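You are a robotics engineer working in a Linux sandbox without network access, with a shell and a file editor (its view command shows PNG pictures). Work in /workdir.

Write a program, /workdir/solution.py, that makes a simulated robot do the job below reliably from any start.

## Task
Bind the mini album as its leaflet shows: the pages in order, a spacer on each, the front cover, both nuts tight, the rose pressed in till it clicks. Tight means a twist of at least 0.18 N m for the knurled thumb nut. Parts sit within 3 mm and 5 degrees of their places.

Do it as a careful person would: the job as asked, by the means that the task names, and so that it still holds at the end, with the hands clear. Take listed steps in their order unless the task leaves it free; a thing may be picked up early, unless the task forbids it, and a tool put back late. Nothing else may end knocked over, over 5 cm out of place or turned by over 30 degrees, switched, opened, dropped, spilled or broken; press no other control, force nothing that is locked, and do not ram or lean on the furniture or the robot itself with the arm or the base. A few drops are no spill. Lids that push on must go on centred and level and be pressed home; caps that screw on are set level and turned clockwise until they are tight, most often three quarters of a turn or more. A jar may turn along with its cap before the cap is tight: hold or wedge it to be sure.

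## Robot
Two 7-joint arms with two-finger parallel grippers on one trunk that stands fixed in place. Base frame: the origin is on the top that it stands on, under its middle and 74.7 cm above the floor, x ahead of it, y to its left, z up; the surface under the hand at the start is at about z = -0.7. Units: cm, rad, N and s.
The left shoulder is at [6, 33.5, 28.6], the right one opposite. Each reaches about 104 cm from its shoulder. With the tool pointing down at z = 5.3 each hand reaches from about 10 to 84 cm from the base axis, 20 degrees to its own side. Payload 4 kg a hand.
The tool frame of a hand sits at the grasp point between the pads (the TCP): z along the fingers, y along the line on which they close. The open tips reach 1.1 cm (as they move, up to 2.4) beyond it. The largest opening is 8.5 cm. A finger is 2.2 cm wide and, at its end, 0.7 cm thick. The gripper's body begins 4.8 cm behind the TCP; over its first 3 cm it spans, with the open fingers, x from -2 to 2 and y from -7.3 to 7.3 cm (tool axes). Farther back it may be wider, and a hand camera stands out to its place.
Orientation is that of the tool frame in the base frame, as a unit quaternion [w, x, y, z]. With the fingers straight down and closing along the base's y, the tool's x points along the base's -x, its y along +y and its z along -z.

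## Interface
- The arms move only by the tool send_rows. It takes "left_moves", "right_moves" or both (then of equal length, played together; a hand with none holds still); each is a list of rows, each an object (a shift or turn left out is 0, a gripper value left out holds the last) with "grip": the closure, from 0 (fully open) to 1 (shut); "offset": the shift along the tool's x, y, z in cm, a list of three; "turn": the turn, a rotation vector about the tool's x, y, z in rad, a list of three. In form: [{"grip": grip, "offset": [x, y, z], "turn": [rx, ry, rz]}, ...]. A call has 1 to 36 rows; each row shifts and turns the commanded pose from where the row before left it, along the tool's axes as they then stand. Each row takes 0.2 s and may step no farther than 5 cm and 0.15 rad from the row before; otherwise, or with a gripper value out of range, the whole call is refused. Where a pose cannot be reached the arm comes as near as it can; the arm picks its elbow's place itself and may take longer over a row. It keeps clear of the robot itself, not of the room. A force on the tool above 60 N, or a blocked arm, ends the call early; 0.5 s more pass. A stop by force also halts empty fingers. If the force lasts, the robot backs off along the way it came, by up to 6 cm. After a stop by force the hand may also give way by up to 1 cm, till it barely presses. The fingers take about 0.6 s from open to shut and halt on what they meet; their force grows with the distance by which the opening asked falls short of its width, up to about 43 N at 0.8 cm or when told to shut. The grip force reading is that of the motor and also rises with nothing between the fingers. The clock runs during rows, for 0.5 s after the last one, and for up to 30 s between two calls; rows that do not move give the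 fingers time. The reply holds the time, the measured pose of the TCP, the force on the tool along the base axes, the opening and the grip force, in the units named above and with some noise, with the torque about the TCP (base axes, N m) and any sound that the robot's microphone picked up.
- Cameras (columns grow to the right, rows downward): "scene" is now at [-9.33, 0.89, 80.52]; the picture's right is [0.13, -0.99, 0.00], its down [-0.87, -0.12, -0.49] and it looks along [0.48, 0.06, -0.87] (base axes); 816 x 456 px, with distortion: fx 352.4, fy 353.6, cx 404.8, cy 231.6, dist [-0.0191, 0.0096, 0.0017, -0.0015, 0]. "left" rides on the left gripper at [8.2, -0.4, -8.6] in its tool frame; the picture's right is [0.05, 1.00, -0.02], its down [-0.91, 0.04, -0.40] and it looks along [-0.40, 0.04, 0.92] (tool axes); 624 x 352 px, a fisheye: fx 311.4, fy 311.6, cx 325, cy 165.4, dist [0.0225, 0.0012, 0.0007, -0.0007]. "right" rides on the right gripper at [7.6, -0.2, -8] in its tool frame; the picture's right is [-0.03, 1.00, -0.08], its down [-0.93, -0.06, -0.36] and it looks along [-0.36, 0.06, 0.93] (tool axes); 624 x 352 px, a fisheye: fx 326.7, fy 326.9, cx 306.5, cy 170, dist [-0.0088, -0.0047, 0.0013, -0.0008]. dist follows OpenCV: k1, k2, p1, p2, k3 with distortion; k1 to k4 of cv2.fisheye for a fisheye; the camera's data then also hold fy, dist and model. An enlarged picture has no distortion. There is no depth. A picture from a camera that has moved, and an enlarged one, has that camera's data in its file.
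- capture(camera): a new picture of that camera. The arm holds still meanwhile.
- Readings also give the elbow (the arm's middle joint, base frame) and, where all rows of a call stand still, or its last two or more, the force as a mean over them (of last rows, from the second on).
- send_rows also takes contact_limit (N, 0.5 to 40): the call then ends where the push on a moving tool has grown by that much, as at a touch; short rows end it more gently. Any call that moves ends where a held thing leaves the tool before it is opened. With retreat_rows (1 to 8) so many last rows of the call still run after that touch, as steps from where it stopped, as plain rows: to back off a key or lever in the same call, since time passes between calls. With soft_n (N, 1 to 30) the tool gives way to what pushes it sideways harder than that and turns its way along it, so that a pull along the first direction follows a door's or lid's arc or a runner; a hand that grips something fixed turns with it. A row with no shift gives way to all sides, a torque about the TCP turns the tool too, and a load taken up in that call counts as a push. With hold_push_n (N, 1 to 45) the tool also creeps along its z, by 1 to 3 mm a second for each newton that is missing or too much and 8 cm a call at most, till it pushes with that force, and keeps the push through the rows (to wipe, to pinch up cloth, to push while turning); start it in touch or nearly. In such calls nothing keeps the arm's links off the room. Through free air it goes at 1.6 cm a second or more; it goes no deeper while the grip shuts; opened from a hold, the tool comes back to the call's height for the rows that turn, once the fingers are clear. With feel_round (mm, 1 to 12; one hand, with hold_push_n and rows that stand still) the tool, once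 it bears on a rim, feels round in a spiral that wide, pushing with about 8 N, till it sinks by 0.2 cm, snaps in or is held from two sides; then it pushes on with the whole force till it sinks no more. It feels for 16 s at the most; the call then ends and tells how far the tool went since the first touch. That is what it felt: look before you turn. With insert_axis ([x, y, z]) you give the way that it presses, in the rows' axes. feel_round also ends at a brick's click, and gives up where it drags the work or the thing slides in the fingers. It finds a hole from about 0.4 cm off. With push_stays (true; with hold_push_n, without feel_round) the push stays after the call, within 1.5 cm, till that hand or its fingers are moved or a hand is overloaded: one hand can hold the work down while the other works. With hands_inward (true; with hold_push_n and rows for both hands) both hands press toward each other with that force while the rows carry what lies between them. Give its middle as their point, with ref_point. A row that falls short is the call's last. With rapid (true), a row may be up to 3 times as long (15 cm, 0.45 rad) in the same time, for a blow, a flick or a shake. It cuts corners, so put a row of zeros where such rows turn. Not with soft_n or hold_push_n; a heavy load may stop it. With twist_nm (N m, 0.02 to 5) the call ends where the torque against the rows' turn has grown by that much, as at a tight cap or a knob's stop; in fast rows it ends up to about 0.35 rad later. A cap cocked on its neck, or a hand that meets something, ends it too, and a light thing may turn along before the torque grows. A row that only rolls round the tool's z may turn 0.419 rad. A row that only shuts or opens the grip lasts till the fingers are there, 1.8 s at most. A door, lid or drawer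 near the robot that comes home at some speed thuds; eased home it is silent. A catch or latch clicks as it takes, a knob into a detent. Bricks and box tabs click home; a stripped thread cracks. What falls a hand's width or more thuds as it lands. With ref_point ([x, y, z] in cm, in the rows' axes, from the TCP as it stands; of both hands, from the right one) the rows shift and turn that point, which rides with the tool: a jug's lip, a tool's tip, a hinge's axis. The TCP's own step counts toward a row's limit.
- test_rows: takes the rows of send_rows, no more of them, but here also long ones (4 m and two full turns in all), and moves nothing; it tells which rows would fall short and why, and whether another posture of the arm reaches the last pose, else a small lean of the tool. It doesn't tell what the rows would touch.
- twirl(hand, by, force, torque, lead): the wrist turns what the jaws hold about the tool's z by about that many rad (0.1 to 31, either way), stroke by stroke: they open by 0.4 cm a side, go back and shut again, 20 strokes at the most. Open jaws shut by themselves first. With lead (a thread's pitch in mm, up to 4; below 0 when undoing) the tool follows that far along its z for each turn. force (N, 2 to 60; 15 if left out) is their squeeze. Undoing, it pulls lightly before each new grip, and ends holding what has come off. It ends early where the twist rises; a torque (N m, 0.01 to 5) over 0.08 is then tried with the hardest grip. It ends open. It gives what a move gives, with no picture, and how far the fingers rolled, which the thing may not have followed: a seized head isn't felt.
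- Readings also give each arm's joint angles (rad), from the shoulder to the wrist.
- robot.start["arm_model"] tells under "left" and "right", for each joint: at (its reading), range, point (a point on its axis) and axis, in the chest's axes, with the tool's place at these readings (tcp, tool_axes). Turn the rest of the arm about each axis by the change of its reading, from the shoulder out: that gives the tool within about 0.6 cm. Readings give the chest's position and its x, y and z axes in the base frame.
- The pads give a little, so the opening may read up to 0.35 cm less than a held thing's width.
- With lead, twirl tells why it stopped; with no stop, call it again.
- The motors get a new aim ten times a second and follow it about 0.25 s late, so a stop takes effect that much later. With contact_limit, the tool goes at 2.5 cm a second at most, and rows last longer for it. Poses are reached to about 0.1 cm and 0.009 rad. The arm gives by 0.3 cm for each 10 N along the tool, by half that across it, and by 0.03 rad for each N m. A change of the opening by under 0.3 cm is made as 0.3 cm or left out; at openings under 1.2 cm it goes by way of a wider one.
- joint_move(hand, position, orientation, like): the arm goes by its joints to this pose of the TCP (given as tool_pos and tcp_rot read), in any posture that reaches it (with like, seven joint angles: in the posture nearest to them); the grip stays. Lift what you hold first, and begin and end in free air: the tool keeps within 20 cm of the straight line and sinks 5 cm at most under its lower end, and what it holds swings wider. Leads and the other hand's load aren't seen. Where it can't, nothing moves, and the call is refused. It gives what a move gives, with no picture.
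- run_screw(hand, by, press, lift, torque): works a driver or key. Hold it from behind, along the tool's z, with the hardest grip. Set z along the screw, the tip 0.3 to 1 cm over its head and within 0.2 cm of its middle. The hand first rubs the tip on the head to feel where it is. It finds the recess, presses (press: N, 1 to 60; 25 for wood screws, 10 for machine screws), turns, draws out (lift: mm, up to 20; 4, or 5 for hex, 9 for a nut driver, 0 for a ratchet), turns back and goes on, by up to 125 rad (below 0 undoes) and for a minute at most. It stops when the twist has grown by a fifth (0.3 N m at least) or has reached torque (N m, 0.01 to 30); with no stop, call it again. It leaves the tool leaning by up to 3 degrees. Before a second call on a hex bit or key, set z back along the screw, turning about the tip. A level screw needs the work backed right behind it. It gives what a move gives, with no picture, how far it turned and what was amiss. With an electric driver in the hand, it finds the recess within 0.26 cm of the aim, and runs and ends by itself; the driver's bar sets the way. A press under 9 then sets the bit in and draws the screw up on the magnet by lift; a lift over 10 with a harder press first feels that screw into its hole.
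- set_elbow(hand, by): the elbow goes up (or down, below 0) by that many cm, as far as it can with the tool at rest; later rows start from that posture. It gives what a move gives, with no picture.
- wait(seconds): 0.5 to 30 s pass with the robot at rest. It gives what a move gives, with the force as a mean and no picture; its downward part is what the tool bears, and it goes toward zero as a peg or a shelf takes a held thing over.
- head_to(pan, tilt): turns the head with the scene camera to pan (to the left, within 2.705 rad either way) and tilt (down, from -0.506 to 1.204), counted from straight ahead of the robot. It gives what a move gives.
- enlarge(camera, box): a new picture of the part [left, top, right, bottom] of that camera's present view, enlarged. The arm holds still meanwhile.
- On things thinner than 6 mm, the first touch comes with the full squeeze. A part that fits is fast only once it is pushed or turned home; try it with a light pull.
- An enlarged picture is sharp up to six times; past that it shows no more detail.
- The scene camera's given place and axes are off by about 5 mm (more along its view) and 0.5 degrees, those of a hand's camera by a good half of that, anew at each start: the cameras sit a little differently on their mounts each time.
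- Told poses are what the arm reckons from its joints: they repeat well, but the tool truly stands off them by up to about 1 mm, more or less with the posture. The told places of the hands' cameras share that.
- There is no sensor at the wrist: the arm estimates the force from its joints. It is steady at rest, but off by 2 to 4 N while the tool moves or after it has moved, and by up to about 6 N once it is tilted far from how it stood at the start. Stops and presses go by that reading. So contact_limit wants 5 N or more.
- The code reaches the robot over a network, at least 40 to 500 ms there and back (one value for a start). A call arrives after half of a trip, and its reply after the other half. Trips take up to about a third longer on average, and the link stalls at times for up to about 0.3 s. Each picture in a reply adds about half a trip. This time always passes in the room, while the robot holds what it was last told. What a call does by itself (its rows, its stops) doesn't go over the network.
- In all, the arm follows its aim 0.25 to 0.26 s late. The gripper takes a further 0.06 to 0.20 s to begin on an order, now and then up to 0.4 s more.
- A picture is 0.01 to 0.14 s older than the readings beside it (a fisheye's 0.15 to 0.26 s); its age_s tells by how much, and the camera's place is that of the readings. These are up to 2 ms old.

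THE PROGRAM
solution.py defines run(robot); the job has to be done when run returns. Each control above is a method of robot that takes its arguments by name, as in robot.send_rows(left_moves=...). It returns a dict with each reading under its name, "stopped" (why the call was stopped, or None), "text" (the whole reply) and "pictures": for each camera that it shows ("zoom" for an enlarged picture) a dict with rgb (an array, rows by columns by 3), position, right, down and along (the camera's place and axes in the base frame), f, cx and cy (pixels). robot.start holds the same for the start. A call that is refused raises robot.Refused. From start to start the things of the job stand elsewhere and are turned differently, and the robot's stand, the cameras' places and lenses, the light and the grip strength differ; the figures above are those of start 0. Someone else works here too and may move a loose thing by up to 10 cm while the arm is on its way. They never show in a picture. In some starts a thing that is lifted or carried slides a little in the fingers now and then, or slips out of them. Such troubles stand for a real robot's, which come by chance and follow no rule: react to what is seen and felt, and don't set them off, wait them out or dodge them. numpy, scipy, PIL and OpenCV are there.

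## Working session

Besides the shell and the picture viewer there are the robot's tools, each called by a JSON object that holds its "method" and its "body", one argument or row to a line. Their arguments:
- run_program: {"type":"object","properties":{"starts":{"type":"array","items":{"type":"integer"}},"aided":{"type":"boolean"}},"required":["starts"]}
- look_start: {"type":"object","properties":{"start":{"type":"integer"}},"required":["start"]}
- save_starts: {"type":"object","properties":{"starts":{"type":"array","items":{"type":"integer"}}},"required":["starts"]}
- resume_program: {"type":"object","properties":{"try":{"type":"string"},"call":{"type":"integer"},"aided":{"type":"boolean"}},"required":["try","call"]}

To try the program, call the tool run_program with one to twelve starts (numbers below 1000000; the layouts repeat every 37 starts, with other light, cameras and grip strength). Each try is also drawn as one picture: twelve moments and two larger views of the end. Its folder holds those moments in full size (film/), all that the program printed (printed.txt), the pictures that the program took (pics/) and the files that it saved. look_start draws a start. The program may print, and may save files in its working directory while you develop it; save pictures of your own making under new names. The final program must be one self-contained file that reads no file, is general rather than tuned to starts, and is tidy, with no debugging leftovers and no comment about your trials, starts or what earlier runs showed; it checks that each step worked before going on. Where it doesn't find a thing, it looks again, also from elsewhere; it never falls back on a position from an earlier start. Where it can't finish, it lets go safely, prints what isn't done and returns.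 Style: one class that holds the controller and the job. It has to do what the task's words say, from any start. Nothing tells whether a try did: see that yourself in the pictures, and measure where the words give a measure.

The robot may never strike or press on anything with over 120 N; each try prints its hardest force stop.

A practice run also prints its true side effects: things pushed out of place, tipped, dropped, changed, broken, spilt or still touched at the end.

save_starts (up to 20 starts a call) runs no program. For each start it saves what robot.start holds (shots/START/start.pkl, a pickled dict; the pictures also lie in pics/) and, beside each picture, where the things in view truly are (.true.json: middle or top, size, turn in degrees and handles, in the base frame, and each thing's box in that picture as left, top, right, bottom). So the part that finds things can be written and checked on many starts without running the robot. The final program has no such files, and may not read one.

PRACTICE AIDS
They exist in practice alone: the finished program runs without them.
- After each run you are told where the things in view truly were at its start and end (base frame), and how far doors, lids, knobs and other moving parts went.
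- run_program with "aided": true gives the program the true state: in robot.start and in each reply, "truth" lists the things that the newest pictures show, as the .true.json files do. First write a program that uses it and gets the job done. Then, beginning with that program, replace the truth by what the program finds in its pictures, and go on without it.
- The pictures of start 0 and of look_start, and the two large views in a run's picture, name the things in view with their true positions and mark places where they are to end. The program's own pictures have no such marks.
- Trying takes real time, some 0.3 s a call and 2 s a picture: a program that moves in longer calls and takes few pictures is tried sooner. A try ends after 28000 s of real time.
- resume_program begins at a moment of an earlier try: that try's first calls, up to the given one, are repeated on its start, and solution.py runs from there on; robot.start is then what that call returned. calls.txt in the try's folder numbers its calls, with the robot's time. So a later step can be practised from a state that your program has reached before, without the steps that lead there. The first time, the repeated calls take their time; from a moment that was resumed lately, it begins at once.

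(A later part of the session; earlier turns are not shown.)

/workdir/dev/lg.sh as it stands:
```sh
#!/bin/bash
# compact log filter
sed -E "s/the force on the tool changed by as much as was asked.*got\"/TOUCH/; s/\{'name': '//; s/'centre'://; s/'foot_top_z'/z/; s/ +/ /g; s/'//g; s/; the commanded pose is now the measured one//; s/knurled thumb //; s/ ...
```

{"method": "run_program", "body": {
  "starts": [145,148,150,152,153,154,156,161,167,169],
  "aided": true
}}

```text
start 145: the program ran to its end; ended at 2440 s after 1248 calls; force stops 5, the hardest at 76 N; side effects: none; picture: runs/030_start145/film.png
truly, at the start (base frame, cm): red album page middle [31.2, 41.4, 1.6], turned -98.0 degrees; spine spacer middle [35.1, -25.7, 0.8], turned 106.0 degrees; orange album page middle [42.2, 23.4, 1.6], turned -98.0 degrees; spine spacer middle [34.7, -30.2, 0.8], turned -82.0 degrees; green album page middle [37.0, -13.6, 1.6], turned -98.0 degrees; spine spacer middle [35.6, -34.7, 0.8], turned 94.0 degrees; blue album page middle [44.5, 39.6, 1.6], turned -98.0 degrees; spine spacer middle [20.2, -23.4, 0.8], turned 97.0 degrees; purple album page middle [28.9, 25.3, 1.6], turned -98.0 degrees; spine spacer middle [21.1, -29.3, 0.8], turned -93.0 degrees; album front cover middle [24.9, -10.5, 1.7], turned -101.0 degrees; knurled thumb nut middle [21.5, -34.3, 0.9], turned -104.0 degrees; knurled thumb nut middle [15.8, -33.0, 0.9], turned 16.0 degrees; resin rose middle [43.4, 11.2, 1.3], turned -98.0 degrees; light box leaflet middle [56.1, -20.1, 12.8], turned -98.0 degrees; album leaflet middle [61.8, 25.4, 12.8], turned -100.0 degrees
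truly, at the end (base frame, cm): red album page middle [31.0, 6.2, 1.2], turned -98.0 degrees; spine spacer middle [31.8, 11.5, 2.3], turned 83.0 degrees; orange album page middle [31.1, 6.2, 2.2], turned -97.0 degrees; spine spacer middle [31.8, 11.5, 4.4], turned -97.0 degrees; green album page middle [31.1, 6.2, 3.2], turned -97.0 degrees; spine spacer middle [31.7, 11.5, 5.4], turned -97.0 degrees; blue album page middle [31.1, 6.2, 4.2], turned -98.0 degrees; spine spacer middle [31.7, 11.6, 1.3], turned 83.0 degrees; purple album page middle [31.1, 6.2, 5.2], turned -97.0 degrees; spine spacer middle [31.8, 11.5, 3.4], turned -97.0 degrees; album front cover middle [31.1, 6.2, 6.5], turned -97.0 degrees; knurled thumb nut middle [32.8, -2.2, 1.6], turned -3.0 degrees; knurled thumb nut middle [28.5, 12.0, 6.7], turned 146.0 degrees; resin rose middle [43.4, 11.2, 1.3], turned -98.0 degrees
Trying again: the spacer has slipped out of the fingers.
Trying again: the spacer has slipped out of the fingers.
Trying again: the blue page has slipped out of the fingers.
Trying again: the blue page has slipped out of the fingers.
Trying again: the spacer has slipped out of the fingers.
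Trying again: the nut has slipped out of the fingers.
Trying again: the nut has slipped out of the fingers.
Trying again: no nut is to be seen within reach.
Trying again: no nut is to be seen within reach.
Trying again: no nut is to be seen within reach.
Trying again: no nut is to be seen within reach.
Trying again: the fingers didn't get the nut.
Trying again: the nut on its side is no longer where it was.
Trying again: the nut on its side is no longer where it was.
Trying again: the nut on its side is no longer where it was.
Trying again: the nut on its side is no longer where it was.
Trying again: the nut on its side is no longer where it was.
Trying again: the fingers didn't get the nut on its side.
Trying again: the nut on its side is no longer where it was.
Trying again: the fingers didn't get the nut on its side.
Trying again: the nut on its side is no longer where it was.
Trying again: the nut on its side is no longer where it was.
Trying again: the nut on its side is no longer where it was.
GIVING UP the nut on its side is no longer where it was

start 148: the program ran to its end; ended at 1626 s after 979 calls; force stops 0; side effects: none; picture: runs/030_start148/film.png
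truly, at the start (base frame, cm): red album page middle [33.2, 42.0, 1.3], turned -99.0 degrees; spine spacer middle [36.1, -20.3, 0.5], turned 79.0 degrees; orange album page middle [43.5, 24.5, 1.3], turned -99.0 degrees; spine spacer middle [35.8, -27.9, 0.5], turned 78.0 degrees; green album page middle [37.9, -11.1, 1.3], turned -99.0 degrees; spine spacer middle [33.7, -32.8, 0.5], turned 82.0 degrees; blue album page middle [46.0, 40.0, 1.3], turned -99.0 degrees; spine spacer middle [24.8, -20.4, 0.5], turned -108.0 degrees; purple album page middle [30.7, 26.5, 1.3], turned -99.0 degrees; spine spacer middle [23.6, -25.6, 0.5], turned 88.0 degrees; album front cover middle [25.1, -9.7, 1.4], turned -90.0 degrees; knurled thumb nut middle [25.0, -33.1, 0.6], turned -128.0 degrees; knurled thumb nut middle [20.2, -30.5, 0.6], turned 24.0 degrees; resin rose middle [44.5, 12.6, 1.0], turned -99.0 degrees; light box leaflet middle [57.1, -18.7, 13.3], turned -99.0 degrees; album leaflet middle [63.4, 27.2, 13.3], turned -99.0 degrees
truly, at the end (base frame, cm): red album page middle [32.5, 8.0, 0.9], turned -99.0 degrees; spine spacer middle [33.4, 13.1, 1.0], turned 80.0 degrees; orange album page middle [32.5, 7.9, 1.8], turned -99.0 degrees; spine spacer middle [33.4, 13.1, 3.9], turned 81.0 degrees; green album page middle [32.6, 7.9, 2.8], turned -99.0 degrees; spine spacer middle [33.3, 13.1, 4.9], turned 81.0 degrees; blue album page middle [32.5, 8.0, 3.8], turned -99.0 degrees; spine spacer middle [33.4, 13.1, 1.9], turned -99.0 degrees; purple album page middle [32.5, 7.9, 4.8], turned -99.0 degrees; spine spacer middle [33.3, 13.0, 2.9], turned 81.0 degrees; album front cover middle [32.6, 7.9, 5.9], turned -99.0 degrees; knurled thumb nut middle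 [36.5, 12.6, 6.2], turned 169.0 degrees; knurled thumb nut middle [30.1, 13.6, 6.2], turned 23.0 degrees; resin rose middle [31.6, 6.8, 6.7], turned -91.0 degrees
Trying again: the red page has slipped out of the fingers.
Trying again: the spacer has slipped out of the fingers.
Trying again: the spacer has slipped out of the fingers.
Trying again: the blue page has slipped out of the fingers.
Trying again: the spacer has slipped out of the fingers.
Trying again: the purple page has slipped out of the fingers.
Trying again: the front cover has slipped out of the fingers.
Trying again: the nut has slipped out of the fingers.
Trying again: the nut has slipped out of the fingers.
Trying again: the nut has slipped out of the fingers.
Trying again: the nut has slipped out of the fingers.
Trying again: the rose has slipped out of the fingers.
Trying again: the rose has slipped out of the fingers.

start 150: the program ran to its end; ended at 3226 s after 1648 calls; force stops 0; side effects: al rose was dropped, not set down; picture: runs/030_start150/film.png
truly, at the start (base frame, cm): red album page middle [36.3, 43.0, 1.6], turned -101.0 degrees; spine spacer middle [36.5, -26.3, 0.8], turned 91.0 degrees; orange album page middle [46.9, 23.8, 1.6], turned -101.0 degrees; spine spacer middle [37.5, -30.6, 0.8], turned 93.0 degrees; green album page middle [39.8, -14.3, 1.6], turned -101.0 degrees; spine spacer middle [33.4, -37.5, 0.8], turned 84.0 degrees; blue album page middle [50.0, 40.5, 1.6], turned -101.0 degrees; spine spacer middle [24.3, -24.2, 0.8], turned 80.0 degrees; purple album page middle [33.2, 26.4, 1.6], turned -101.0 degrees; spine spacer middle [24.7, -29.6, 0.8], turned 74.0 degrees; album front cover middle [26.8, -11.5, 1.7], turned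 -107.0 degrees; knurled thumb nut middle [22.1, -34.5, 0.9], turned 133.0 degrees; knurled thumb nut middle [18.0, -32.4, 0.9], turned -134.0 degrees; resin rose middle [47.6, 11.1, 1.3], turned -101.0 degrees; light box leaflet middle [58.5, -21.0, 12.1], turned -101.0 degrees; album back cover middle [34.5, 6.4, 3.9], turned -101.0 degrees
truly, at the end (base frame, cm): red album page middle [34.5, 6.4, 1.2], turned -101.0 degrees; spine spacer middle [35.6, 11.8, 2.3], turned 79.0 degrees; orange album page middle [34.5, 6.4, 2.2], turned -101.0 degrees; spine spacer middle [35.7, 11.9, 4.5], turned 79.0 degrees; green album page middle [34.4, 6.4, 3.3], turned -102.0 degrees; spine spacer middle [35.6, 11.9, 5.5], turned 79.0 degrees; blue album page middle [34.5, 6.4, 4.3], turned -101.0 degrees; spine spacer middle [35.6, 11.8, 1.3], turned 79.0 degrees; purple album page middle [34.6, 6.4, 5.4], turned -101.0 degrees; spine spacer middle [35.6, 11.9, 3.4], turned 79.0 degrees; album front cover middle [34.5, 6.4, 6.6], turned -101.0 degrees; knurled thumb nut middle [32.2, 12.6, 6.9], turned -114.0 degrees; knurled thumb nut middle [39.0, 11.2, 6.9], turned -152.0 degrees; resin rose middle [42.4, 10.1, 2.0], turned -115.0 degrees
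Trying again: the orange page has slipped out of the fingers.
Trying again: the green page has slipped out of the fingers.
Trying again: the spacer has slipped out of the fingers.
Trying again: the spacer has slipped out of the fingers.
Trying again: the front cover has slipped out of the fingers.
Trying again: the nut has slipped out of the fingers.
Trying again: the front cover has slipped out of the fingers.
Trying again: the nut has slipped out of the fingers.
Trying again: the nut has slipped out of the fingers.
Trying again: the rose has slipped out of the fingers.
Trying again: the left arm has no free way.
Trying again: no rose is to be seen within reach.
Trying again: the left arm has no free way.
Trying again: the left arm has no free way.
Trying again: no rose is to be seen within reach.
Trying again: no rose is to be seen within reach.
Trying again: the left arm has no free way.
Trying again: no rose is to be seen within reach.
Trying again: the left arm has no free way.
Trying again: no rose is to be seen within reach.
GIVING UP the left arm has no free way

start 152: the program ran to its end; ended at 2590 s after 1658 calls; force stops 0; side effects: al nut1 was dropped, not set down; picture: runs/030_start152/film.png
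truly, at the start (base frame, cm): red album page middle [19.8, 31.2, 1.3], turned -83.0 degrees; spine spacer middle [42.4, -31.1, 0.5], turned 98.0 degrees; orange album page middle [35.4, 16.5, 1.3], turned -83.0 degrees; spine spacer middle [42.7, -36.8, 0.5], turned 103.0 degrees; green album page middle [40.0, -21.0, 1.3], turned -83.0 degrees; spine spacer middle [42.8, -42.0, 0.5], turned -73.0 degrees; blue album page middle [33.3, 32.9, 1.3], turned -83.0 degrees; spine spacer middle [27.0, -34.9, 0.5], turned 108.0 degrees; purple album page middle [21.9, 14.8, 1.3], turned -83.0 degrees; spine spacer middle [27.6, -40.6, 0.5], turned 105.0 degrees; album front cover middle [26.7, -23.5, 1.4], turned -83.0 degrees; knurled thumb nut middle [32.2, -44.5, 0.6], turned -61.0 degrees; knurled thumb nut middle [27.8, -44.6, 0.6], turned -34.0 degrees; resin rose middle [39.7, 4.8, 1.0], turned -83.0 degrees; album leaflet middle [54.5, 22.5, 12.0], turned -83.0 degrees; light box leaflet middle [60.1, -22.2, 12.0], turned -83.0 degrees
truly, at the end (base frame, cm): red album page middle [28.9, -3.3, 0.9], turned -83.0 degrees; spine spacer middle [28.4, 2.0, 2.1], turned 97.0 degrees; orange album page middle [29.0, -3.4, 1.9], turned -83.0 degrees; spine spacer middle [28.4, 2.0, 3.1], turned 97.0 degrees; green album page middle [29.1, -3.4, 3.0], turned -83.0 degrees; spine spacer middle [28.4, 2.0, 4.2], turned 96.0 degrees; blue album page middle [29.0, -3.4, 4.0], turned -83.0 degrees; spine spacer middle [28.4, 2.0, 1.0], turned 97.0 degrees; purple album page middle [29.0, -3.4, 5.0], turned -84.0 degrees; spine spacer middle [28.4, 2.0, 5.2], turned 97.0 degrees; album front cover middle [29.1, -3.4, 6.2], turned -83.0 degrees; knurled thumb nut middle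 [25.0, 1.6, 6.5], turned 92.0 degrees; knurled thumb nut middle [37.8, -20.1, 1.3], turned -61.0 degrees; resin rose middle [39.7, 4.8, 1.0], turned -83.0 degrees
Trying again: the spacer doesn't go onto the posts.
Trying again: the spacer doesn't go onto the posts.
Trying again: the green page has slipped out of the fingers.
Trying again: the spacer has slipped out of the fingers.
Trying again: the purple page has slipped out of the fingers.
Trying again: the spacer has slipped out of the fingers.
Trying again: the front cover has slipped out of the fingers.
Trying again: the nut has slipped out of the fingers.
Trying again: the nut has slipped out of the fingers.
Trying again: the nut has slipped out of the fingers.
Trying again: the fingers met something above the nut on its side.
Trying again: the nut isn't where it was seen.
Trying again: the fingers met something above the nut on its side.
Trying again: the nut isn't where it was seen.
Trying again: the nut isn't where it was seen.
Trying again: the fingers met something above the nut on its side.
Trying again: the nut isn't where it was seen.
Trying again: the nut isn't where it was seen.
Trying again: the nut isn't where it was seen.
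Trying again: the nut isn't where it was seen.
GIVING UP the nut isn't where it was seen

start 153: the program ran to its end; ended at 3121 s after 1515 calls; force stops 0; side effects: none; picture: runs/030_start153/film.png
truly, at the start (base frame, cm): red album page middle [26.6, 43.5, 2.0], turned -94.0 degrees; spine spacer middle [35.5, -23.8, 1.1], turned -94.0 degrees; orange album page middle [39.2, 25.9, 2.0], turned -94.0 degrees; spine spacer middle [34.7, -27.9, 1.1], turned 86.0 degrees; green album page middle [36.6, -12.5, 2.0], turned -94.0 degrees; spine spacer middle [33.9, -33.6, 1.1], turned -98.0 degrees; blue album page middle [40.3, 42.6, 2.0], turned -94.0 degrees; spine spacer middle [20.0, -21.2, 1.1], turned -91.0 degrees; purple album page middle [25.4, 26.8, 2.0], turned -94.0 degrees; spine spacer middle [21.7, -27.3, 1.1], turned 60.0 degrees; album front cover middle [22.8, -11.5, 2.1], turned -94.0 degrees; knurled thumb nut middle [21.4, -35.3, 1.3], turned -136.0 degrees; knurled thumb nut middle [18.1, -32.9, 1.3], turned -140.0 degrees; resin rose middle [41.3, 13.4, 1.7], turned -94.0 degrees; album leaflet middle [58.6, 29.0, 13.4], turned -93.0 degrees; light box leaflet middle [56.0, -17.1, 13.4], turned -94.0 degrees
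truly, at the end (base frame, cm): red album page middle [29.1, 7.3, 1.6], turned -94.0 degrees; spine spacer middle [29.5, 12.8, 2.7], turned -94.0 degrees; orange album page middle [29.1, 7.3, 2.6], turned -94.0 degrees; spine spacer middle [29.5, 12.8, 4.8], turned 86.0 degrees; green album page middle [29.0, 7.2, 3.6], turned -94.0 degrees; spine spacer middle [29.4, 12.8, 5.9], turned -94.0 degrees; blue album page middle [29.0, 7.2, 4.7], turned -94.0 degrees; spine spacer middle [29.4, 12.8, 1.7], turned -94.0 degrees; purple album page middle [29.1, 7.2, 5.7], turned -94.0 degrees; spine spacer middle [29.4, 12.8, 3.7], turned 86.0 degrees; album front cover middle [29.1, 7.2, 6.9], turned -94.0 degrees; knurled thumb nut middle [26.0, 13.0, 7.2], turned -96.0 degrees; knurled thumb nut middle [32.9, 12.6, 7.2], turned 172.0 degrees; resin rose middle [28.2, 5.9, 7.8], turned 86.0 degrees
Trying again: the red page has slipped out of the fingers.
Trying again: the spacer has slipped out of the fingers.
Trying again: the spacer has slipped out of the fingers.
Trying again: the fingers met something above the spacer.
Trying again: the fingers met something above the spacer.
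Trying again: the fingers met something above the spacer.
Trying again: the fingers met something above the spacer.
Trying again: the fingers met something above the spacer.
Trying again: the fingers met something above the spacer.
Trying again: the fingers met something above the spacer.
Trying again: the nut has slipped out of the fingers.
Trying again: the nut has slipped out of the fingers.
Trying again: the nut has slipped out of the fingers.
Trying again: the left arm has no free way.
Trying again: the nut on its side has slipped out of the fingers.
Trying again: the nut has slipped out of the fingers.
Trying again: the fingers met something above the nut.
Trying again: the fingers met something above the nut.
Trying again: the nut has slipped out of the fingers.
Trying again: the rose has slipped out of the fingers.
Trying again: the rose has slipped out of the fingers.
Trying again: no rose is to be seen within reach.
Trying again: no rose is to be seen within reach.
Trying again: no rose is to be seen within reach.
Trying again: no rose is to be seen within reach.
Trying again: no rose is to be seen within reach.

start 154: the program ran to its end; ended at 2284 s after 1224 calls; force stops 0; side effects: none; picture: runs/030_start154/film.png
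truly, at the start (base frame, cm): red album page middle [34.0, 39.2, 1.1], turned -99.0 degrees; spine spacer middle [38.4, -27.8, 0.3], turned -90.0 degrees; orange album page middle [44.8, 21.2, 1.1], turned -99.0 degrees; spine spacer middle [37.1, -31.2, 0.3], turned 90.0 degrees; green album page middle [39.3, -15.6, 1.1], turned -99.0 degrees; spine spacer middle [35.7, -36.0, 0.3], turned -100.0 degrees; blue album page middle [47.2, 37.2, 1.1], turned -99.0 degrees; spine spacer middle [24.0, -26.0, 0.3], turned 85.0 degrees; purple album page middle [31.6, 23.2, 1.1], turned -99.0 degrees; spine spacer middle [21.9, -30.6, 0.3], turned -109.0 degrees; album front cover middle [26.8, -13.4, 1.2], turned -93.0 degrees; knurled thumb nut middle [24.9, -37.5, 0.4], turned -96.0 degrees; knurled thumb nut middle [21.1, -35.5, 0.4], turned -130.0 degrees; resin rose middle [45.9, 9.0, 0.8], turned -99.0 degrees; light box leaflet middle [58.4, -22.4, 11.5], turned -99.0 degrees; album back cover middle [33.6, 4.1, 3.3], turned -99.0 degrees
truly, at the end (base frame, cm): red album page middle [33.6, 4.1, 0.7], turned -99.0 degrees; spine spacer middle [34.4, 9.3, 1.8], turned -99.0 degrees; orange album page middle [33.6, 4.0, 1.7], turned -99.0 degrees; spine spacer middle [34.5, 9.4, 3.8], turned 81.0 degrees; green album page middle [33.6, 4.1, 2.7], turned -99.0 degrees; spine spacer middle [34.4, 9.3, 4.9], turned -99.0 degrees; blue album page middle [33.6, 4.1, 3.7], turned -99.0 degrees; spine spacer middle [34.4, 9.3, 0.8], turned 81.0 degrees; purple album page middle [33.6, 4.1, 4.7], turned -99.0 degrees; album front cover middle [33.6, 4.1, 5.9], turned -99.0 degrees; knurled thumb nut middle [37.7, 8.9, 6.2], turned 16.0 degrees; knurled thumb nut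 middle [31.1, 9.9, 6.2], turned -39.0 degrees; resin rose middle [32.6, 2.9, 6.7], turned -102.0 degrees
Trying again: the red page has slipped out of the fingers.
Trying again: the spacer has slipped out of the fingers.
Trying again: the orange page has slipped out of the fingers.
Trying again: the spacer has slipped out of the fingers.
Trying again: the spacer has slipped out of the fingers.
Trying again: the blue page has slipped out of the fingers.
Trying again: the spacer has slipped out of the fingers.
Trying again: the front cover has slipped out of the fingers.
Trying again: the nut has slipped out of the fingers.
Trying again: the upturned nut has slipped out of the fingers.
Trying again: the nut has slipped out of the fingers.
Trying again: the nut has slipped out of the fingers.
Trying again: the nut on its side has slipped out of the fingers.
Trying again: the nut has slipped out of the fingers.
Trying again: the nut has slipped out of the fingers.
Trying again: the rose has slipped out of the fingers.
Trying again: the rose has slipped out of the fingers.

start 156: the program ran to its end; ended at 3078 s after 1418 calls; force stops 0; side effects: al nut1 was dropped, not set down; picture: runs/030_start156/film.png
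truly, at the start (base frame, cm): red album page middle [21.7, 45.3, 1.4], turned -86.0 degrees; spine spacer middle [38.5, -17.7, 0.6], turned 93.0 degrees; orange album page middle [35.9, 30.5, 1.4], turned -86.0 degrees; spine spacer middle [40.0, -22.0, 0.6], turned 94.0 degrees; green album page middle [38.7, -5.8, 1.4], turned -86.0 degrees; spine spacer middle [40.4, -27.1, 0.6], turned -105.0 degrees; blue album page middle [34.7, 46.3, 1.4], turned -86.0 degrees; spine spacer middle [25.8, -18.8, 0.6], turned -84.0 degrees; purple album page middle [22.9, 29.5, 1.4], turned -86.0 degrees; spine spacer middle [27.3, -24.3, 0.6], turned -93.0 degrees; album front cover middle [25.7, -6.8, 1.5], turned -86.0 degrees; knurled thumb nut middle [27.7, -27.8, 0.8], turned 17.0 degrees; knurled thumb nut middle [24.6, -29.6, 0.8], turned 153.0 degrees; resin rose middle [39.6, 19.1, 1.1], turned -86.0 degrees; light box leaflet middle [59.1, -8.5, 13.6], turned -86.0 degrees; album leaflet middle [54.4, 37.8, 13.6], turned -85.0 degrees
truly, at the end (base frame, cm): red album page middle [29.0, 11.7, 1.0], turned -86.0 degrees; spine spacer middle [28.6, 16.9, 2.1], turned 94.0 degrees; orange album page middle [29.0, 11.7, 2.0], turned -86.0 degrees; spine spacer middle [28.6, 16.9, 4.1], turned -86.0 degrees; green album page middle [29.0, 11.7, 3.0], turned -86.0 degrees; spine spacer middle [28.6, 16.9, 5.2], turned -86.0 degrees; blue album page middle [29.0, 11.7, 3.9], turned -86.0 degrees; spine spacer middle [28.6, 16.9, 1.1], turned -86.0 degrees; purple album page middle [28.9, 11.7, 4.9], turned -86.0 degrees; spine spacer middle [28.6, 16.9, 3.1], turned -86.0 degrees; album front cover middle [29.0, 11.7, 6.2], turned -86.0 degrees; knurled thumb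 nut middle [25.4, 16.7, 6.4], turned -164.0 degrees; knurled thumb nut middle [39.0, 8.7, 0.8], turned 26.0 degrees; resin rose middle [39.6, 19.1, 1.1], turned -86.0 degrees
Trying again: the orange page has slipped out of the fingers.
Trying again: the purple page has slipped out of the fingers.
Trying again: the spacer has slipped out of the fingers.
Trying again: the spacer has slipped out of the fingers.
Trying again: the front cover has slipped out of the fingers.
Trying again: the nut has slipped out of the fingers.
Trying again: the nut has slipped out of the fingers.
Trying again: the nut has slipped out of the fingers.
Trying again: the nut has slipped out of the fingers.
Trying again: the nut isn't where it was seen.
Trying again: the nut isn't where it was seen.
Trying again: the nut isn't where it was seen.
Trying again: the left arm has no free way.
Trying again: the nut isn't where it was seen.
Trying again: the left arm has no free way.
Trying again: no nut is to be seen within reach.
Trying again: no nut is to be seen within reach.
Trying again: no nut is to be seen within reach.
GIVING UP the nut isn't where it was seen

start 161: the program ran to its end; ended at 2357 s after 1174 calls; force stops 0; side effects: none; picture: runs/030_start161/film.png
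truly, at the start (base frame, cm): red album page middle [24.4, 45.0, 1.0], turned -89.0 degrees; spine spacer middle [39.1, -16.7, 0.2], turned 80.0 degrees; orange album page middle [37.6, 29.3, 1.0], turned -89.0 degrees; spine spacer middle [38.9, -22.3, 0.2], turned -89.0 degrees; green album page middle [37.9, -7.1, 1.0], turned -89.0 degrees; spine spacer middle [39.1, -25.9, 0.2], turned -88.0 degrees; blue album page middle [37.4, 45.1, 1.0], turned -89.0 degrees; spine spacer middle [24.1, -18.9, 0.2], turned -86.0 degrees; purple album page middle [24.5, 29.2, 1.0], turned -89.0 degrees; spine spacer middle [23.1, -23.6, 0.2], turned -94.0 degrees; album front cover middle [24.9, -7.2, 1.1], turned -89.0 degrees; knurled thumb nut middle [25.1, -28.3, 0.3], turned 107.0 degrees; knurled thumb nut middle [20.2, -30.4, 0.3], turned 103.0 degrees; resin rose middle [40.5, 17.7, 0.7], turned -89.0 degrees; light box leaflet middle [58.0, -11.2, 11.4], turned -89.0 degrees; album leaflet middle [56.8, 38.3, 11.4], turned -92.0 degrees
truly, at the end (base frame, cm): red album page middle [29.4, 10.9, 0.6], turned -89.0 degrees; spine spacer middle [29.4, 16.2, 1.7], turned 90.0 degrees; orange album page middle [29.4, 10.9, 1.5], turned -90.0 degrees; spine spacer middle [29.4, 16.2, 3.6], turned -90.0 degrees; green album page middle [29.4, 11.0, 2.5], turned -90.0 degrees; spine spacer middle [29.4, 16.2, 4.6], turned -90.0 degrees; blue album page middle [29.4, 11.0, 3.5], turned -90.0 degrees; spine spacer middle [29.3, 16.2, 0.7], turned -90.0 degrees; purple album page middle [29.4, 11.0, 4.5], turned -90.0 degrees; spine spacer middle [29.4, 16.2, 2.6], turned -90.0 degrees; album front cover middle [29.4, 11.0, 5.6], turned -90.0 degrees; knurled thumb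 nut middle [26.1, 16.2, 5.9], turned 46.0 degrees; knurled thumb nut middle [32.6, 16.2, 5.9], turned -28.0 degrees; resin rose middle [28.7, 9.6, 6.5], turned -122.0 degrees
Trying again: the orange page has slipped out of the fingers.
Trying again: the blue page has slipped out of the fingers.
Trying again: the nut has slipped out of the fingers.
Trying again: the nut has slipped out of the fingers.
Trying again: the fingers met something above the nut on its side.
Trying again: the nut has slipped out of the fingers.
Trying again: the nut has slipped out of the fingers.
Trying again: the nut has slipped out of the fingers.
Trying again: the left arm has no free way.
Trying again: the rose has slipped out of the fingers.
Trying again: the rose has slipped out of the fingers.
Trying again: the fingers didn't get the rose.
Trying again: the fingers didn't get the rose.
Trying again: the fingers didn't get the rose.

start 167: the program ran to its end; ended at 1106 s after 685 calls; force stops 0; side effects: none; picture: runs/030_start167/film.png
truly, at the start (base frame, cm): red album page middle [34.1, 40.5, 1.6], turned -100.0 degrees; spine spacer middle [38.2, -23.8, 0.8], turned 63.0 degrees; orange album page middle [44.2, 22.8, 1.6], turned -100.0 degrees; spine spacer middle [33.9, -29.3, 0.8], turned 87.0 degrees; green album page middle [38.1, -12.9, 1.6], turned -100.0 degrees; spine spacer middle [33.8, -34.2, 0.8], turned 92.0 degrees; blue album page middle [46.9, 38.3, 1.6], turned -100.0 degrees; spine spacer middle [23.4, -21.7, 0.8], turned 80.0 degrees; purple album page middle [31.4, 25.0, 1.6], turned -100.0 degrees; spine spacer middle [22.5, -26.7, 0.8], turned 85.0 degrees; album front cover middle [25.2, -10.7, 1.7], turned -100.0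 degrees; knurled thumb nut middle [23.7, -30.6, 1.0], turned -31.0 degrees; knurled thumb nut middle [16.4, -29.6, 1.0], turned 108.0 degrees; resin rose middle [45.0, 10.9, 1.3], turned -100.0 degrees; light box leaflet middle [57.1, -20.7, 12.3], turned -100.0 degrees; album back cover middle [32.9, 6.3, 3.8], turned -100.0 degrees
truly, at the end (base frame, cm): red album page middle [36.0, 11.1, 5.3], turned -101.0 degrees; spine spacer middle [38.2, -23.8, 0.8], turned 63.0 degrees; orange album page middle [44.2, 22.8, 1.6], turned -100.0 degrees; spine spacer middle [33.9, -29.3, 0.8], turned 87.0 degrees; green album page middle [38.1, -12.9, 1.6], turned -100.0 degrees; spine spacer middle [33.8, -34.2, 0.8], turned 92.0 degrees; blue album page middle [46.9, 38.3, 1.6], turned -100.0 degrees; spine spacer middle [23.4, -21.7, 0.8], turned 80.0 degrees; purple album page middle [31.4, 25.0, 1.6], turned -100.0 degrees; spine spacer middle [22.5, -26.7, 0.8], turned 85.0 degrees; album front cover middle [25.2, -10.7, 1.7], turned -100.0 degrees; knurled thumb nut middle [23.7, -30.6, 1.0], turned -31.0 degrees; knurled thumb nut middle [16.4, -29.6, 1.0], turned 108.0 degrees; resin rose middle [45.0, 10.9, 1.3], turned -100.0 degrees
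Trying again: the red page has slipped out of the fingers.
Trying again: no red page is to be seen within reach.
Trying again: no red page is to be seen within reach.
Trying again: no red page is to be seen within reach.
Trying again: no red page is to be seen within reach.
Trying again: no red page is to be seen within reach.
Trying again: no red page is to be seen within reach.
Trying again: no red page is to be seen within reach.
Trying again: no red page is to be seen within reach.
Trying again: no red page is to be seen within reach.
Trying again: no red page is to be seen within reach.
GIVING UP no red page is to be seen within reach

start 169: the program ran to its end; ended at 2140 s after 1099 calls; force stops 0; side effects: none; picture: runs/030_start169/film.png
truly, at the start (base frame, cm): red album page middle [18.0, 47.3, 1.5], turned -81.0 degrees; spine spacer middle [39.8, -12.2, 0.7], turned -81.0 degrees; orange album page middle [33.3, 33.5, 1.5], turned -81.0 degrees; spine spacer middle [41.5, -18.5, 0.7], turned 89.0 degrees; green album page middle [38.7, -2.6, 1.5], turned -81.0 degrees; spine spacer middle [42.8, -23.9, 0.7], turned 104.0 degrees; blue album page middle [30.9, 49.2, 1.5], turned -81.0 degrees; spine spacer middle [25.5, -16.3, 0.7], turned 98.0 degrees; purple album page middle [20.3, 31.5, 1.5], turned -81.0 degrees; spine spacer middle [27.7, -21.4, 0.7], turned -87.0 degrees; album front cover middle [26.4, -5.1, 1.6], turned -82.0 degrees; knurled thumb nut middle [34.9, -26.1, 0.8], turned 163.0 degrees; knurled thumb nut middle [23.5, -26.3, 0.8], turned -70.0 degrees; resin rose middle [37.8, 22.3, 1.2], turned -81.0 degrees; light box leaflet middle [59.1, -3.9, 13.5], turned -81.0 degrees; album leaflet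 middle [52.5, 42.9, 13.5], turned -81.0 degrees
truly, at the end (base frame, cm): red album page middle [27.7, 14.3, 1.1], turned -81.0 degrees; spine spacer middle [27.0, 19.4, 1.2], turned -81.0 degrees; orange album page middle [27.8, 14.2, 2.0], turned -81.0 degrees; spine spacer middle [27.0, 19.4, 4.1], turned 99.0 degrees; green album page middle [27.7, 14.3, 3.1], turned -81.0 degrees; spine spacer middle [27.0, 19.4, 5.1], turned -82.0 degrees; blue album page middle [27.6, 14.2, 4.0], turned -82.0 degrees; spine spacer middle [26.9, 19.4, 2.1], turned 99.0 degrees; purple album page middle [27.8, 14.2, 5.0], turned -81.0 degrees; spine spacer middle [26.9, 19.4, 3.1], turned -81.0 degrees; album front cover middle [27.8, 14.2, 6.1], turned -81.0 degrees; knurled thumb nut middle [23.7, 18.9, 6.5], turned 117.0 degrees; knurled thumb nut middle [30.2, 19.9, 6.5], turned 9.0 degrees; resin rose middle [27.2, 12.8, 7.0], turned -82.0 degrees
Trying again: the red page has slipped out of the fingers.
Trying again: the spacer has slipped out of the fingers.
Trying again: the spacer has slipped out of the fingers.
Trying again: the spacer has slipped out of the fingers.
Trying again: the spacer has slipped out of the fingers.
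Trying again: the nut has slipped out of the fingers.
Trying again: the nut has slipped out of the fingers.
Trying again: the fingers met something above the nut on its side.
Trying again: the fingers met something above the nut on its side.
Trying again: the nut has slipped out of the fingers.
Trying again: the nut has slipped out of the fingers.
Trying again: the rose has slipped out of the fingers.
Trying again: the rose is no longer where it was.
Trying again: the rose has slipped out of the fingers.
```

```bash
cd /workdir; for s in 145 152; do echo "== $s"; awk '/checkpoint 13/{f=1} f' runs/030_start$s/log.txt | grep -E "look_at|TROUBLE|FORCED s|FORCED d|plan|stopped.*force on the tool (exc|rose|pass|was)|shut|above 60|overload" | dev/lg.sh 175 | head -28; done; grep -h -E "stopped" runs/030_start145/log.txt | grep -v -E "as much as|left the tool" | dev/lg.sh 200
```

```text
== 145
1030 1955.7 plan 1 FORCED turn of nut on its side right cost 110.8 side 3.14 lean 0.60 shift 0.6 turn 0.00 [2.69 -14.28 0.84] [-0.004 -0.004 -1.454]
1035 1975.5 look_at v247 nut on its side [0.78, 0.72, 0.62] [-0.6 0.37 -0.31] [0.013 0. -3.129] | album: [2.99 -13.65 0.53] [-0.011 0.01 1.701] 
1035 1975.5 plan 1 FORCED turn of nut on its side left cost 27.3 side 3.14 lean -0.57 shift -0.6 turn 3.93 [2.87 -13.64 0.61] [-0.011 0.01 1.702]
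1041 1989.5 look_at v248 nut on its side [0.89, 0.58, 0.51] [0.01 -0.01 0.15] [-0. -0.026 -0.016] | album: [2.87 -13.63 0.76] [0.01 -0.01 1.686] 
1045 1995.0 look_at v249 nut on its side [] None | album: None
1045 1995.0 TROUBLE in pick_up the nut on its side is no longer where it was
1052 2002.6 FORCED search v253 [(nut on its side, 0.99)] [([2.9, -8.1, 0.9], 91)]
1052 2002.6 plan 1 FORCED turn of nut on its side right cost 122.7 side 3.14 lean 0.60 shift 0.6 turn 0.00 [2.68 -14.28 0.84] [-0.004 -0.005 -1.45 ]
1057 2026.0 look_at v254 nut on its side [0.72, 0.71, 0.64] [-0.6 0.38 -0.31] [0.005 0. -3.125] | album: [2.98 -13.64 0.52] [-0.008 0.007 1.709] 
1057 2026.0 plan 1 FORCED turn of nut on its side left cost 38.6 side 3.14 lean -0.57 shift -0.6 turn 3.93 [2.86 -13.63 0.6 ] [-0.008 0.007 1.709]
1063 2040.3 look_at v255 nut on its side [0.91, 0.58, 0.54] [0.02 -0.03 0.16] [-0. -0.023 -0.026] | album: [2.89 -13.61 0.77] [0.011 -0.01 1.684] 
1067 2045.7 look_at v256 nut on its side [] None | album: None
1067 2045.7 TROUBLE in pick_up the nut on its side is no longer where it was
1074 2053.1 FORCED search v260 [(nut on its side, 0.99)] [([2.9, -8.1, 0.9], 91)]
1074 2053.1 plan 1 FORCED turn of nut on its side right cost 133.4 side 3.14 lean 0.60 shift 0.6 turn 0.00 [2.68 -14.28 0.84] [-0.004 -0.004 -1.452]
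1079 2074.7 look_at v261 nut on its side [0.74, 0.73, 0.62] [-0.58 0.36 -0.32] [0.007 0. -3.122] | album: [2.97 -13.67 0.52] [-0.009 0.008 1.709] 
1079 2074.7 plan 1 FORCED turn of nut on its side left cost 49.6 side 3.14 lean -0.57 shift -0.6 turn 3.93 [2.85 -13.66 0.6 ] [-0.009 0.008 1.71 ]
1085 2089.4 look_at v262 nut on its side [0.87, 0.57, 0.48] [0.04 -0.03 0.18] [-0. -0.024 -0.023] | album: [2.87 -13.61 0.78] [0.011 -0.01 1.686] 
1089 2095.3 look_at v263 nut on its side [] None | album: None
1089 2095.3 TROUBLE in pick_up the nut on its side is no longer where it was
1096 2102.7 FORCED search v267 [(nut on its side, 0.99)] [([2.9, -8.1, 0.9], 91)]
1096 2102.7 plan 1 FORCED turn of nut on its side right cost 146.8 side 3.14 lean 0.60 shift 0.6 turn 0.00 [2.68 -14.28 0.84] [-0.004 -0.005 -1.439]
1101 2125.3 look_at v268 nut on its side [0.78, 0.77, 0.33] [-0.58 0.38 -0.34] [0. -0.004 0.012] | album: [2.99 -13.67 0.5 ] [-0.007 -0.008 -1.427] 
1103 2129.9 send_rows [stops so far: 1, the hardest at 67 N, stopped in row 4 (right hand): the force on the tool passed its limit at 67 N (the readings are from after the sto
1105 2131.2 look_at v269 nut on its side [0.51] None | album: None
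1105 2131.2 TROUBLE in pick_up the nut on its side is no longer where it was
1113 2141.6 FORCED search v273 [(nut on its side, 0.97)] [([2.9, -8.1, 0.9], 91)]
1113 2141.6 plan 1 FORCED turn of nut on its side right cost 149.7 side 3.14 lean 0.60 shift 0.6 turn 0.00 [2.69 -14.28 0.84] [-0.003 -0.003 -1.459]
== 152
 939 1340.8 plan 1 right cost 12.8 side 0.00 lean -0.15 shift 0.1 turn 0.00 [-6.4 -46.5 0.85] [-0.006 -0.005 0. ]
 943 1350.8 look_at v222 nut [0.87, 0.52, 0.36] [0.07 0.24 0.01] [0.004 0.004 0. ] | album: [-6.33 -46.26 0.86] [-0.002 -0.001 0. ] 
 947 1355.0 look_at v223 nut [0.94] [0. 0. -0.06] [0.001 0.002 0. ] | album: [-6.33 -46.26 0.8 ] [-0.001 0. 0. ]
 950 1359.1 shut 2.45 67.9 [-1.6, 1.7, -0.1]
 952 1364.2 FORCED drop of nut 0.58 [8.44 -18.23 9.71] [-0.01 0.023 0.031]
 954 1366.7 TROUBLE in thread the nut has slipped out of the fingers
 962 1372.6 FORCED search v227 [(nut on its side, 0.93)] [([6.6, -17.7, 0.9], 90)]
 962 1372.6 plan 1 FORCED turn of nut on its side left cost 83.7 side 3.14 lean 0.00 shift 0.0 turn 3.93 [6.6 -23.25 0.88] [-0.003 -0.001 -2.742]
 967 1391.4 look_at v228 nut on its side [0.97, 0.65, 0.61] [-0.23 0.04 -0.09] [-0. -0.003 -0.008] | album: [6.82 -23.19 0.79] [-0.007 -0.001 -2.751] 
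 971 1396.0 look_at v229 nut on its side [0.91, 0.31] [-0.03 -0.01 -0. ] [0. -0.001 0.001] | album: [6.85 -23.17 0.78] [-0.008 -0.002 -2.75 ]
 974 1400.2 TROUBLE in pick_up the fingers met something above the nut on its side
 982 1408.2 FORCED search v233 [(nut on its side, 0.92)] [([6.6, -17.7, 0.9], 90)]
 982 1408.2 plan 1 FORCED turn of nut on its side right cost 88.7 side 0.00 lean 0.30 shift -0.2 turn 3.93 [6.68 -23.27 0.85] [0. 0. -2.743]
 986 1430.6 look_at v234 nut on its side [0.86, 0.82, 0.47] [-0.07 -0.05 0.09] [0.006 -0. 3.134] | album: [6.73 -23.19 0.93] [0.001 -0.004 0.391] 
 986 1430.6 plan 1 FORCED turn of nut on its side left cost 34.0 side 3.14 lean -0.57 shift -0.6 turn 3.93 [6.66 -23.18 0.96] [0.001 -0.004 0.391]
 992 1446.9 look_at v235 nut on its side [0.77, 0.62, 0.6] [0.14 -0.08 -0.22] [-0. 0. -3.142] | album: [6.82 -23.2 0.74] [0.005 0.001 -2.751] 
 992 1446.9 plan 1 FORCED turn of nut on its side right cost 94.0 side 0.00 lean 0.30 shift -0.2 turn 3.93 [6.88 -23.21 0.71] [0.005 0.001 -2.751]
 998 1459.1 look_at v236 nut on its side [0.89, 0.81, 0.47] [0.13 -0.07 0.23] [-0.001 -0. 3.138] | album: [6.73 -23.2 0.94] [0.001 -0.003 0.388] 
 998 1459.1 plan 1 FORCED turn of nut on its side left cost 39.3 side 3.14 lean -0.57 shift -0.6 turn 3.93 [6.67 -23.19 0.97] [0.001 -0.003 0.387]
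1004 1470.4 look_at v237 nut on its side [0.76, 0.67, 0.59] [0.13 -0.07 -0.22] [0.005 0. -3.14 ] | album: [6.81 -23.21 0.74] [0.008 0.002 -2.753] 
1004 1470.4 plan 1 FORCED turn of nut on its side left cost 98.2 side 0.00 lean 0.30 shift -0.2 turn 3.93 [6.81 -23.21 0.74] [0.008 0.002 -2.753]
1011 1480.7 look_at v238 nut on its side [0.81, 0.78, 0.49] [0.1 -0.01 0.23] [0.007 -0. 3.141] | album: [6.71 -23.23 0.97] [0.002 -0.01 0.388] 
1011 1480.7 plan 1 FORCED turn of nut on its side left cost 46.4 side 3.14 lean -0.57 shift -0.6 turn 3.93 [6.71 -23.23 0.97] [0.002 -0.01 0.388]
1018 1489.5 look_at v239 nut on its side [0.78, 0.64, 0.64] [0.13 -0.01 -0.22] [-0.009 0. -3.136] | album: [6.84 -23.2 0.75] [0.006 0.001 -2.748] 
1018 1489.5 plan 1 FORCED turn of nut on its side right cost 105.0 side 0.00 lean 0.30 shift -0.2 turn 3.93 [6.91 -23.21 0.72] [0.006 0.001 -2.747]
1024 1501.7 look_at v240 nut on its side [0.91, 0.79, 0.49] [0.15 -0.08 0.23] [-0.002 0. 3.137] | album: [6.73 -23.19 0.95] [0.001 -0.003 0.39 ] 
1024 1501.7 plan 1 FORCED turn of nut on its side left cost 53.3 side 3.14 lean -0.57 shift -0.6 turn 3.93 [6.67 -23.18 0.98] [0.001 -0.003 0.39 ]
1030 1512.6 look_at v241 nut on its side [0.75, 0.64, 0.62] [0.13 -0.08 -0.23] [-0.001 0. -3.136] | album: [6.82 -23.2 0.76] [0.004 0.001 -2.747] 
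1103 2129.9 send_rows [stops so far: 1, the hardest at 67 N, stopped in row 4 (right hand): the force on the tool passed its limit at 67 N (the readings are from after the stop)] [0.4, -6.1, 5.1]
1142 2215.1 send_rows [stops so far: 2, the hardest at 67 N, stopped in row 4 (right hand): the force on the tool passed its limit at 64 N (the readings are from after the stop)] [0.2, -5.0, 5.6]
1145 2218.3 send_rows [stops so far: 3, the hardest at 67 N, stopped in row 2 (right hand): the force on the tool passed its limit at 63 N (the readings are from after the stop)] [0.5, -0.8, 0.5]
1177 2287.2 send_rows [stops so far: 4, the hardest at 68 N, stopped in row 4 (right hand): the force on the tool passed its limit at 68 N (the readings are from after the stop)] [0.9, -5.4, 5.3]
1180 2290.6 send_rows [stops so far: 5, the hardest at 76 N, stopped in row 2 (right hand): the force on the tool passed its limit at 76 N (the readings are from after the stop)] [1.5, -7.1, 2.5]
```

```bash
cd /workdir && f(){ echo "== $1"; awk '/FORCED drop/{n=NR} {L[NR]=$0} END{for(i=n;i<=NR;i++)print L[i]}' runs/030_start$1/log.txt | grep -E "look_at|TROUBLE|FORCED s|FORCED d|plan" | dev/lg.sh 165 | head -$2; }; f 150 11; f 156 12; f 167 3; python3 - <<'E'
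import pickle
S=pickle.load(open('/workdir/runs/030_start167/store.pkl','rb'))
for i in range(19,36): print(i,S[i]['camera'][0],sorted([round(f[2],2) for f in S[i]['fits']])[::-1][:2],end='; ')
print([t for t in S[21]['truth'] if t['name'].startswith('red')])
E
```

```text
== 150
1030 1977.8 FORCED drop of rose 0.36 [7.38 4.73 9.62] [0.019 -0.095 0.016]
1032 1980.9 TROUBLE in press_rose the rose has slipped out of the fingers
1039 1994.9 look_at v196 rose [] None | album: None
1043 2003.4 look_at v197 rose [] None | album: None
1047 2009.6 look_at v198 rose [] None | album: None
1052 2013.3 FORCED search v202 [(rose on its side, 0.86)] [([7.1, 5.1, 1.3], 36)]
1052 2013.3 plan 1 FORCED turn of rose on its side left cost 20.6 side 0.00 lean 1.00 shift -1.3 turn 0.00 [-7.72 -13. 6.9 ] [0.008 0.007 -1.596]
1052 2013.3 TROUBLE in fetch the left arm has no free way
1059 2031.1 look_at v203 rose [] None | album: None
1063 2039.6 look_at v204 rose [] None | album: None
1067 2045.8 look_at v205 rose [] None | album: None
== 156
 698 1227.9 FORCED drop of nut 0.77 [6.79 -4.54 9.85] [0.089 -0.033 0.03 ]
 700 1230.9 TROUBLE in thread the nut has slipped out of the fingers
 707 1236.5 FORCED search v163 [(upturned nut, 0.95)] [([9.8, -3.8, 0.3], 180)]
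 707 1236.5 plan NONE [(upturned nut, [39.16 9.04 1.36] [0.002 -0.007 0.078])]
 711 1236.5 FORCED search v167 [(upturned nut, 0.86)] [([9.8, -3.8, 0.3], 180)]
 711 1236.5 plan 1 FORCED turn of upturned nut left cost 12.3 side 1.57 lean 1.00 shift -0.0 turn 0.00 [6.63 -9.01 6.08] [-0. 0.016 -0. ]
 715 1269.6 look_at v168 upturned nut [0.69, 0.51, 0.43] [3.16 -0.17 -4.97] [0.007 0.001 0. ] | album: [9.71 -9.18 1.06] [0.007 0.017 -0. ] 
 715 1269.6 plan NONE [(upturned nut, [38.94 8.58 1.66] [0.006 0.017 0.078])]
 720 1276.5 FORCED search v172 [(upturned nut, 0.85)] [([9.8, -3.8, 0.3], 180)]
 720 1276.5 plan 1 FORCED turn of upturned nut right cost 17.6 side 1.57 lean 1.00 shift -0.0 turn 0.00 [6.61 -9.02 6.14] [0.001 0.016 -0.002]
 726 1301.2 look_at v173 nut [0.79, 0.71, 0.42] [3.2 -0.15 -5.13] [-0. -0.003 0. ] | album: [9.73 -9.17 0.96] [0. 0.013 -0.002] MOVED face
 726 1301.2 plan 1 right cost 12.5 side 3.14 lean 0.15 shift 0.1 turn 0.00 [9.73 -9.17 0.96] [0. 0.013 -0.002]
== 167
 74 118.0 FORCED drop of red page 0.84 [2.41 11.28 8.72] [-0.032 -0.075 -0.014]
 76 120.6 TROUBLE in thread the red page has slipped out of the fingers
 80 126.1 FORCED search v21 [(red page, 0.98)] [([2.3, 5.3, 4.6], 68)]
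19 l [1.0, 0.54]; 20 l [0.99]; 21 s [0.98, 0.59]; 22 s [0.98, 0.57]; 23 s [0.99, 0.74]; 24 s [0.99, 0.72]; 25 s [1.0, 0.67]; 26 r [0.99, 0.37]; 27 r [0.97, 0.44]; 28 r [0.99, 0.63]; 29 r [0.46, 0.43]; 30 r [0.45, 0.42]; 31 l []; 32 l []; 33 l []; 34 l []; 35 r []; [{'name': 'red album page', 'centre': [36.0, 11.1, 5.3], 'size': [12.6, 9.8, 1.0], 'yaw': -101.0, 'tilt': 68, 'foot_top_z': [0.7, 9.9]}]
```

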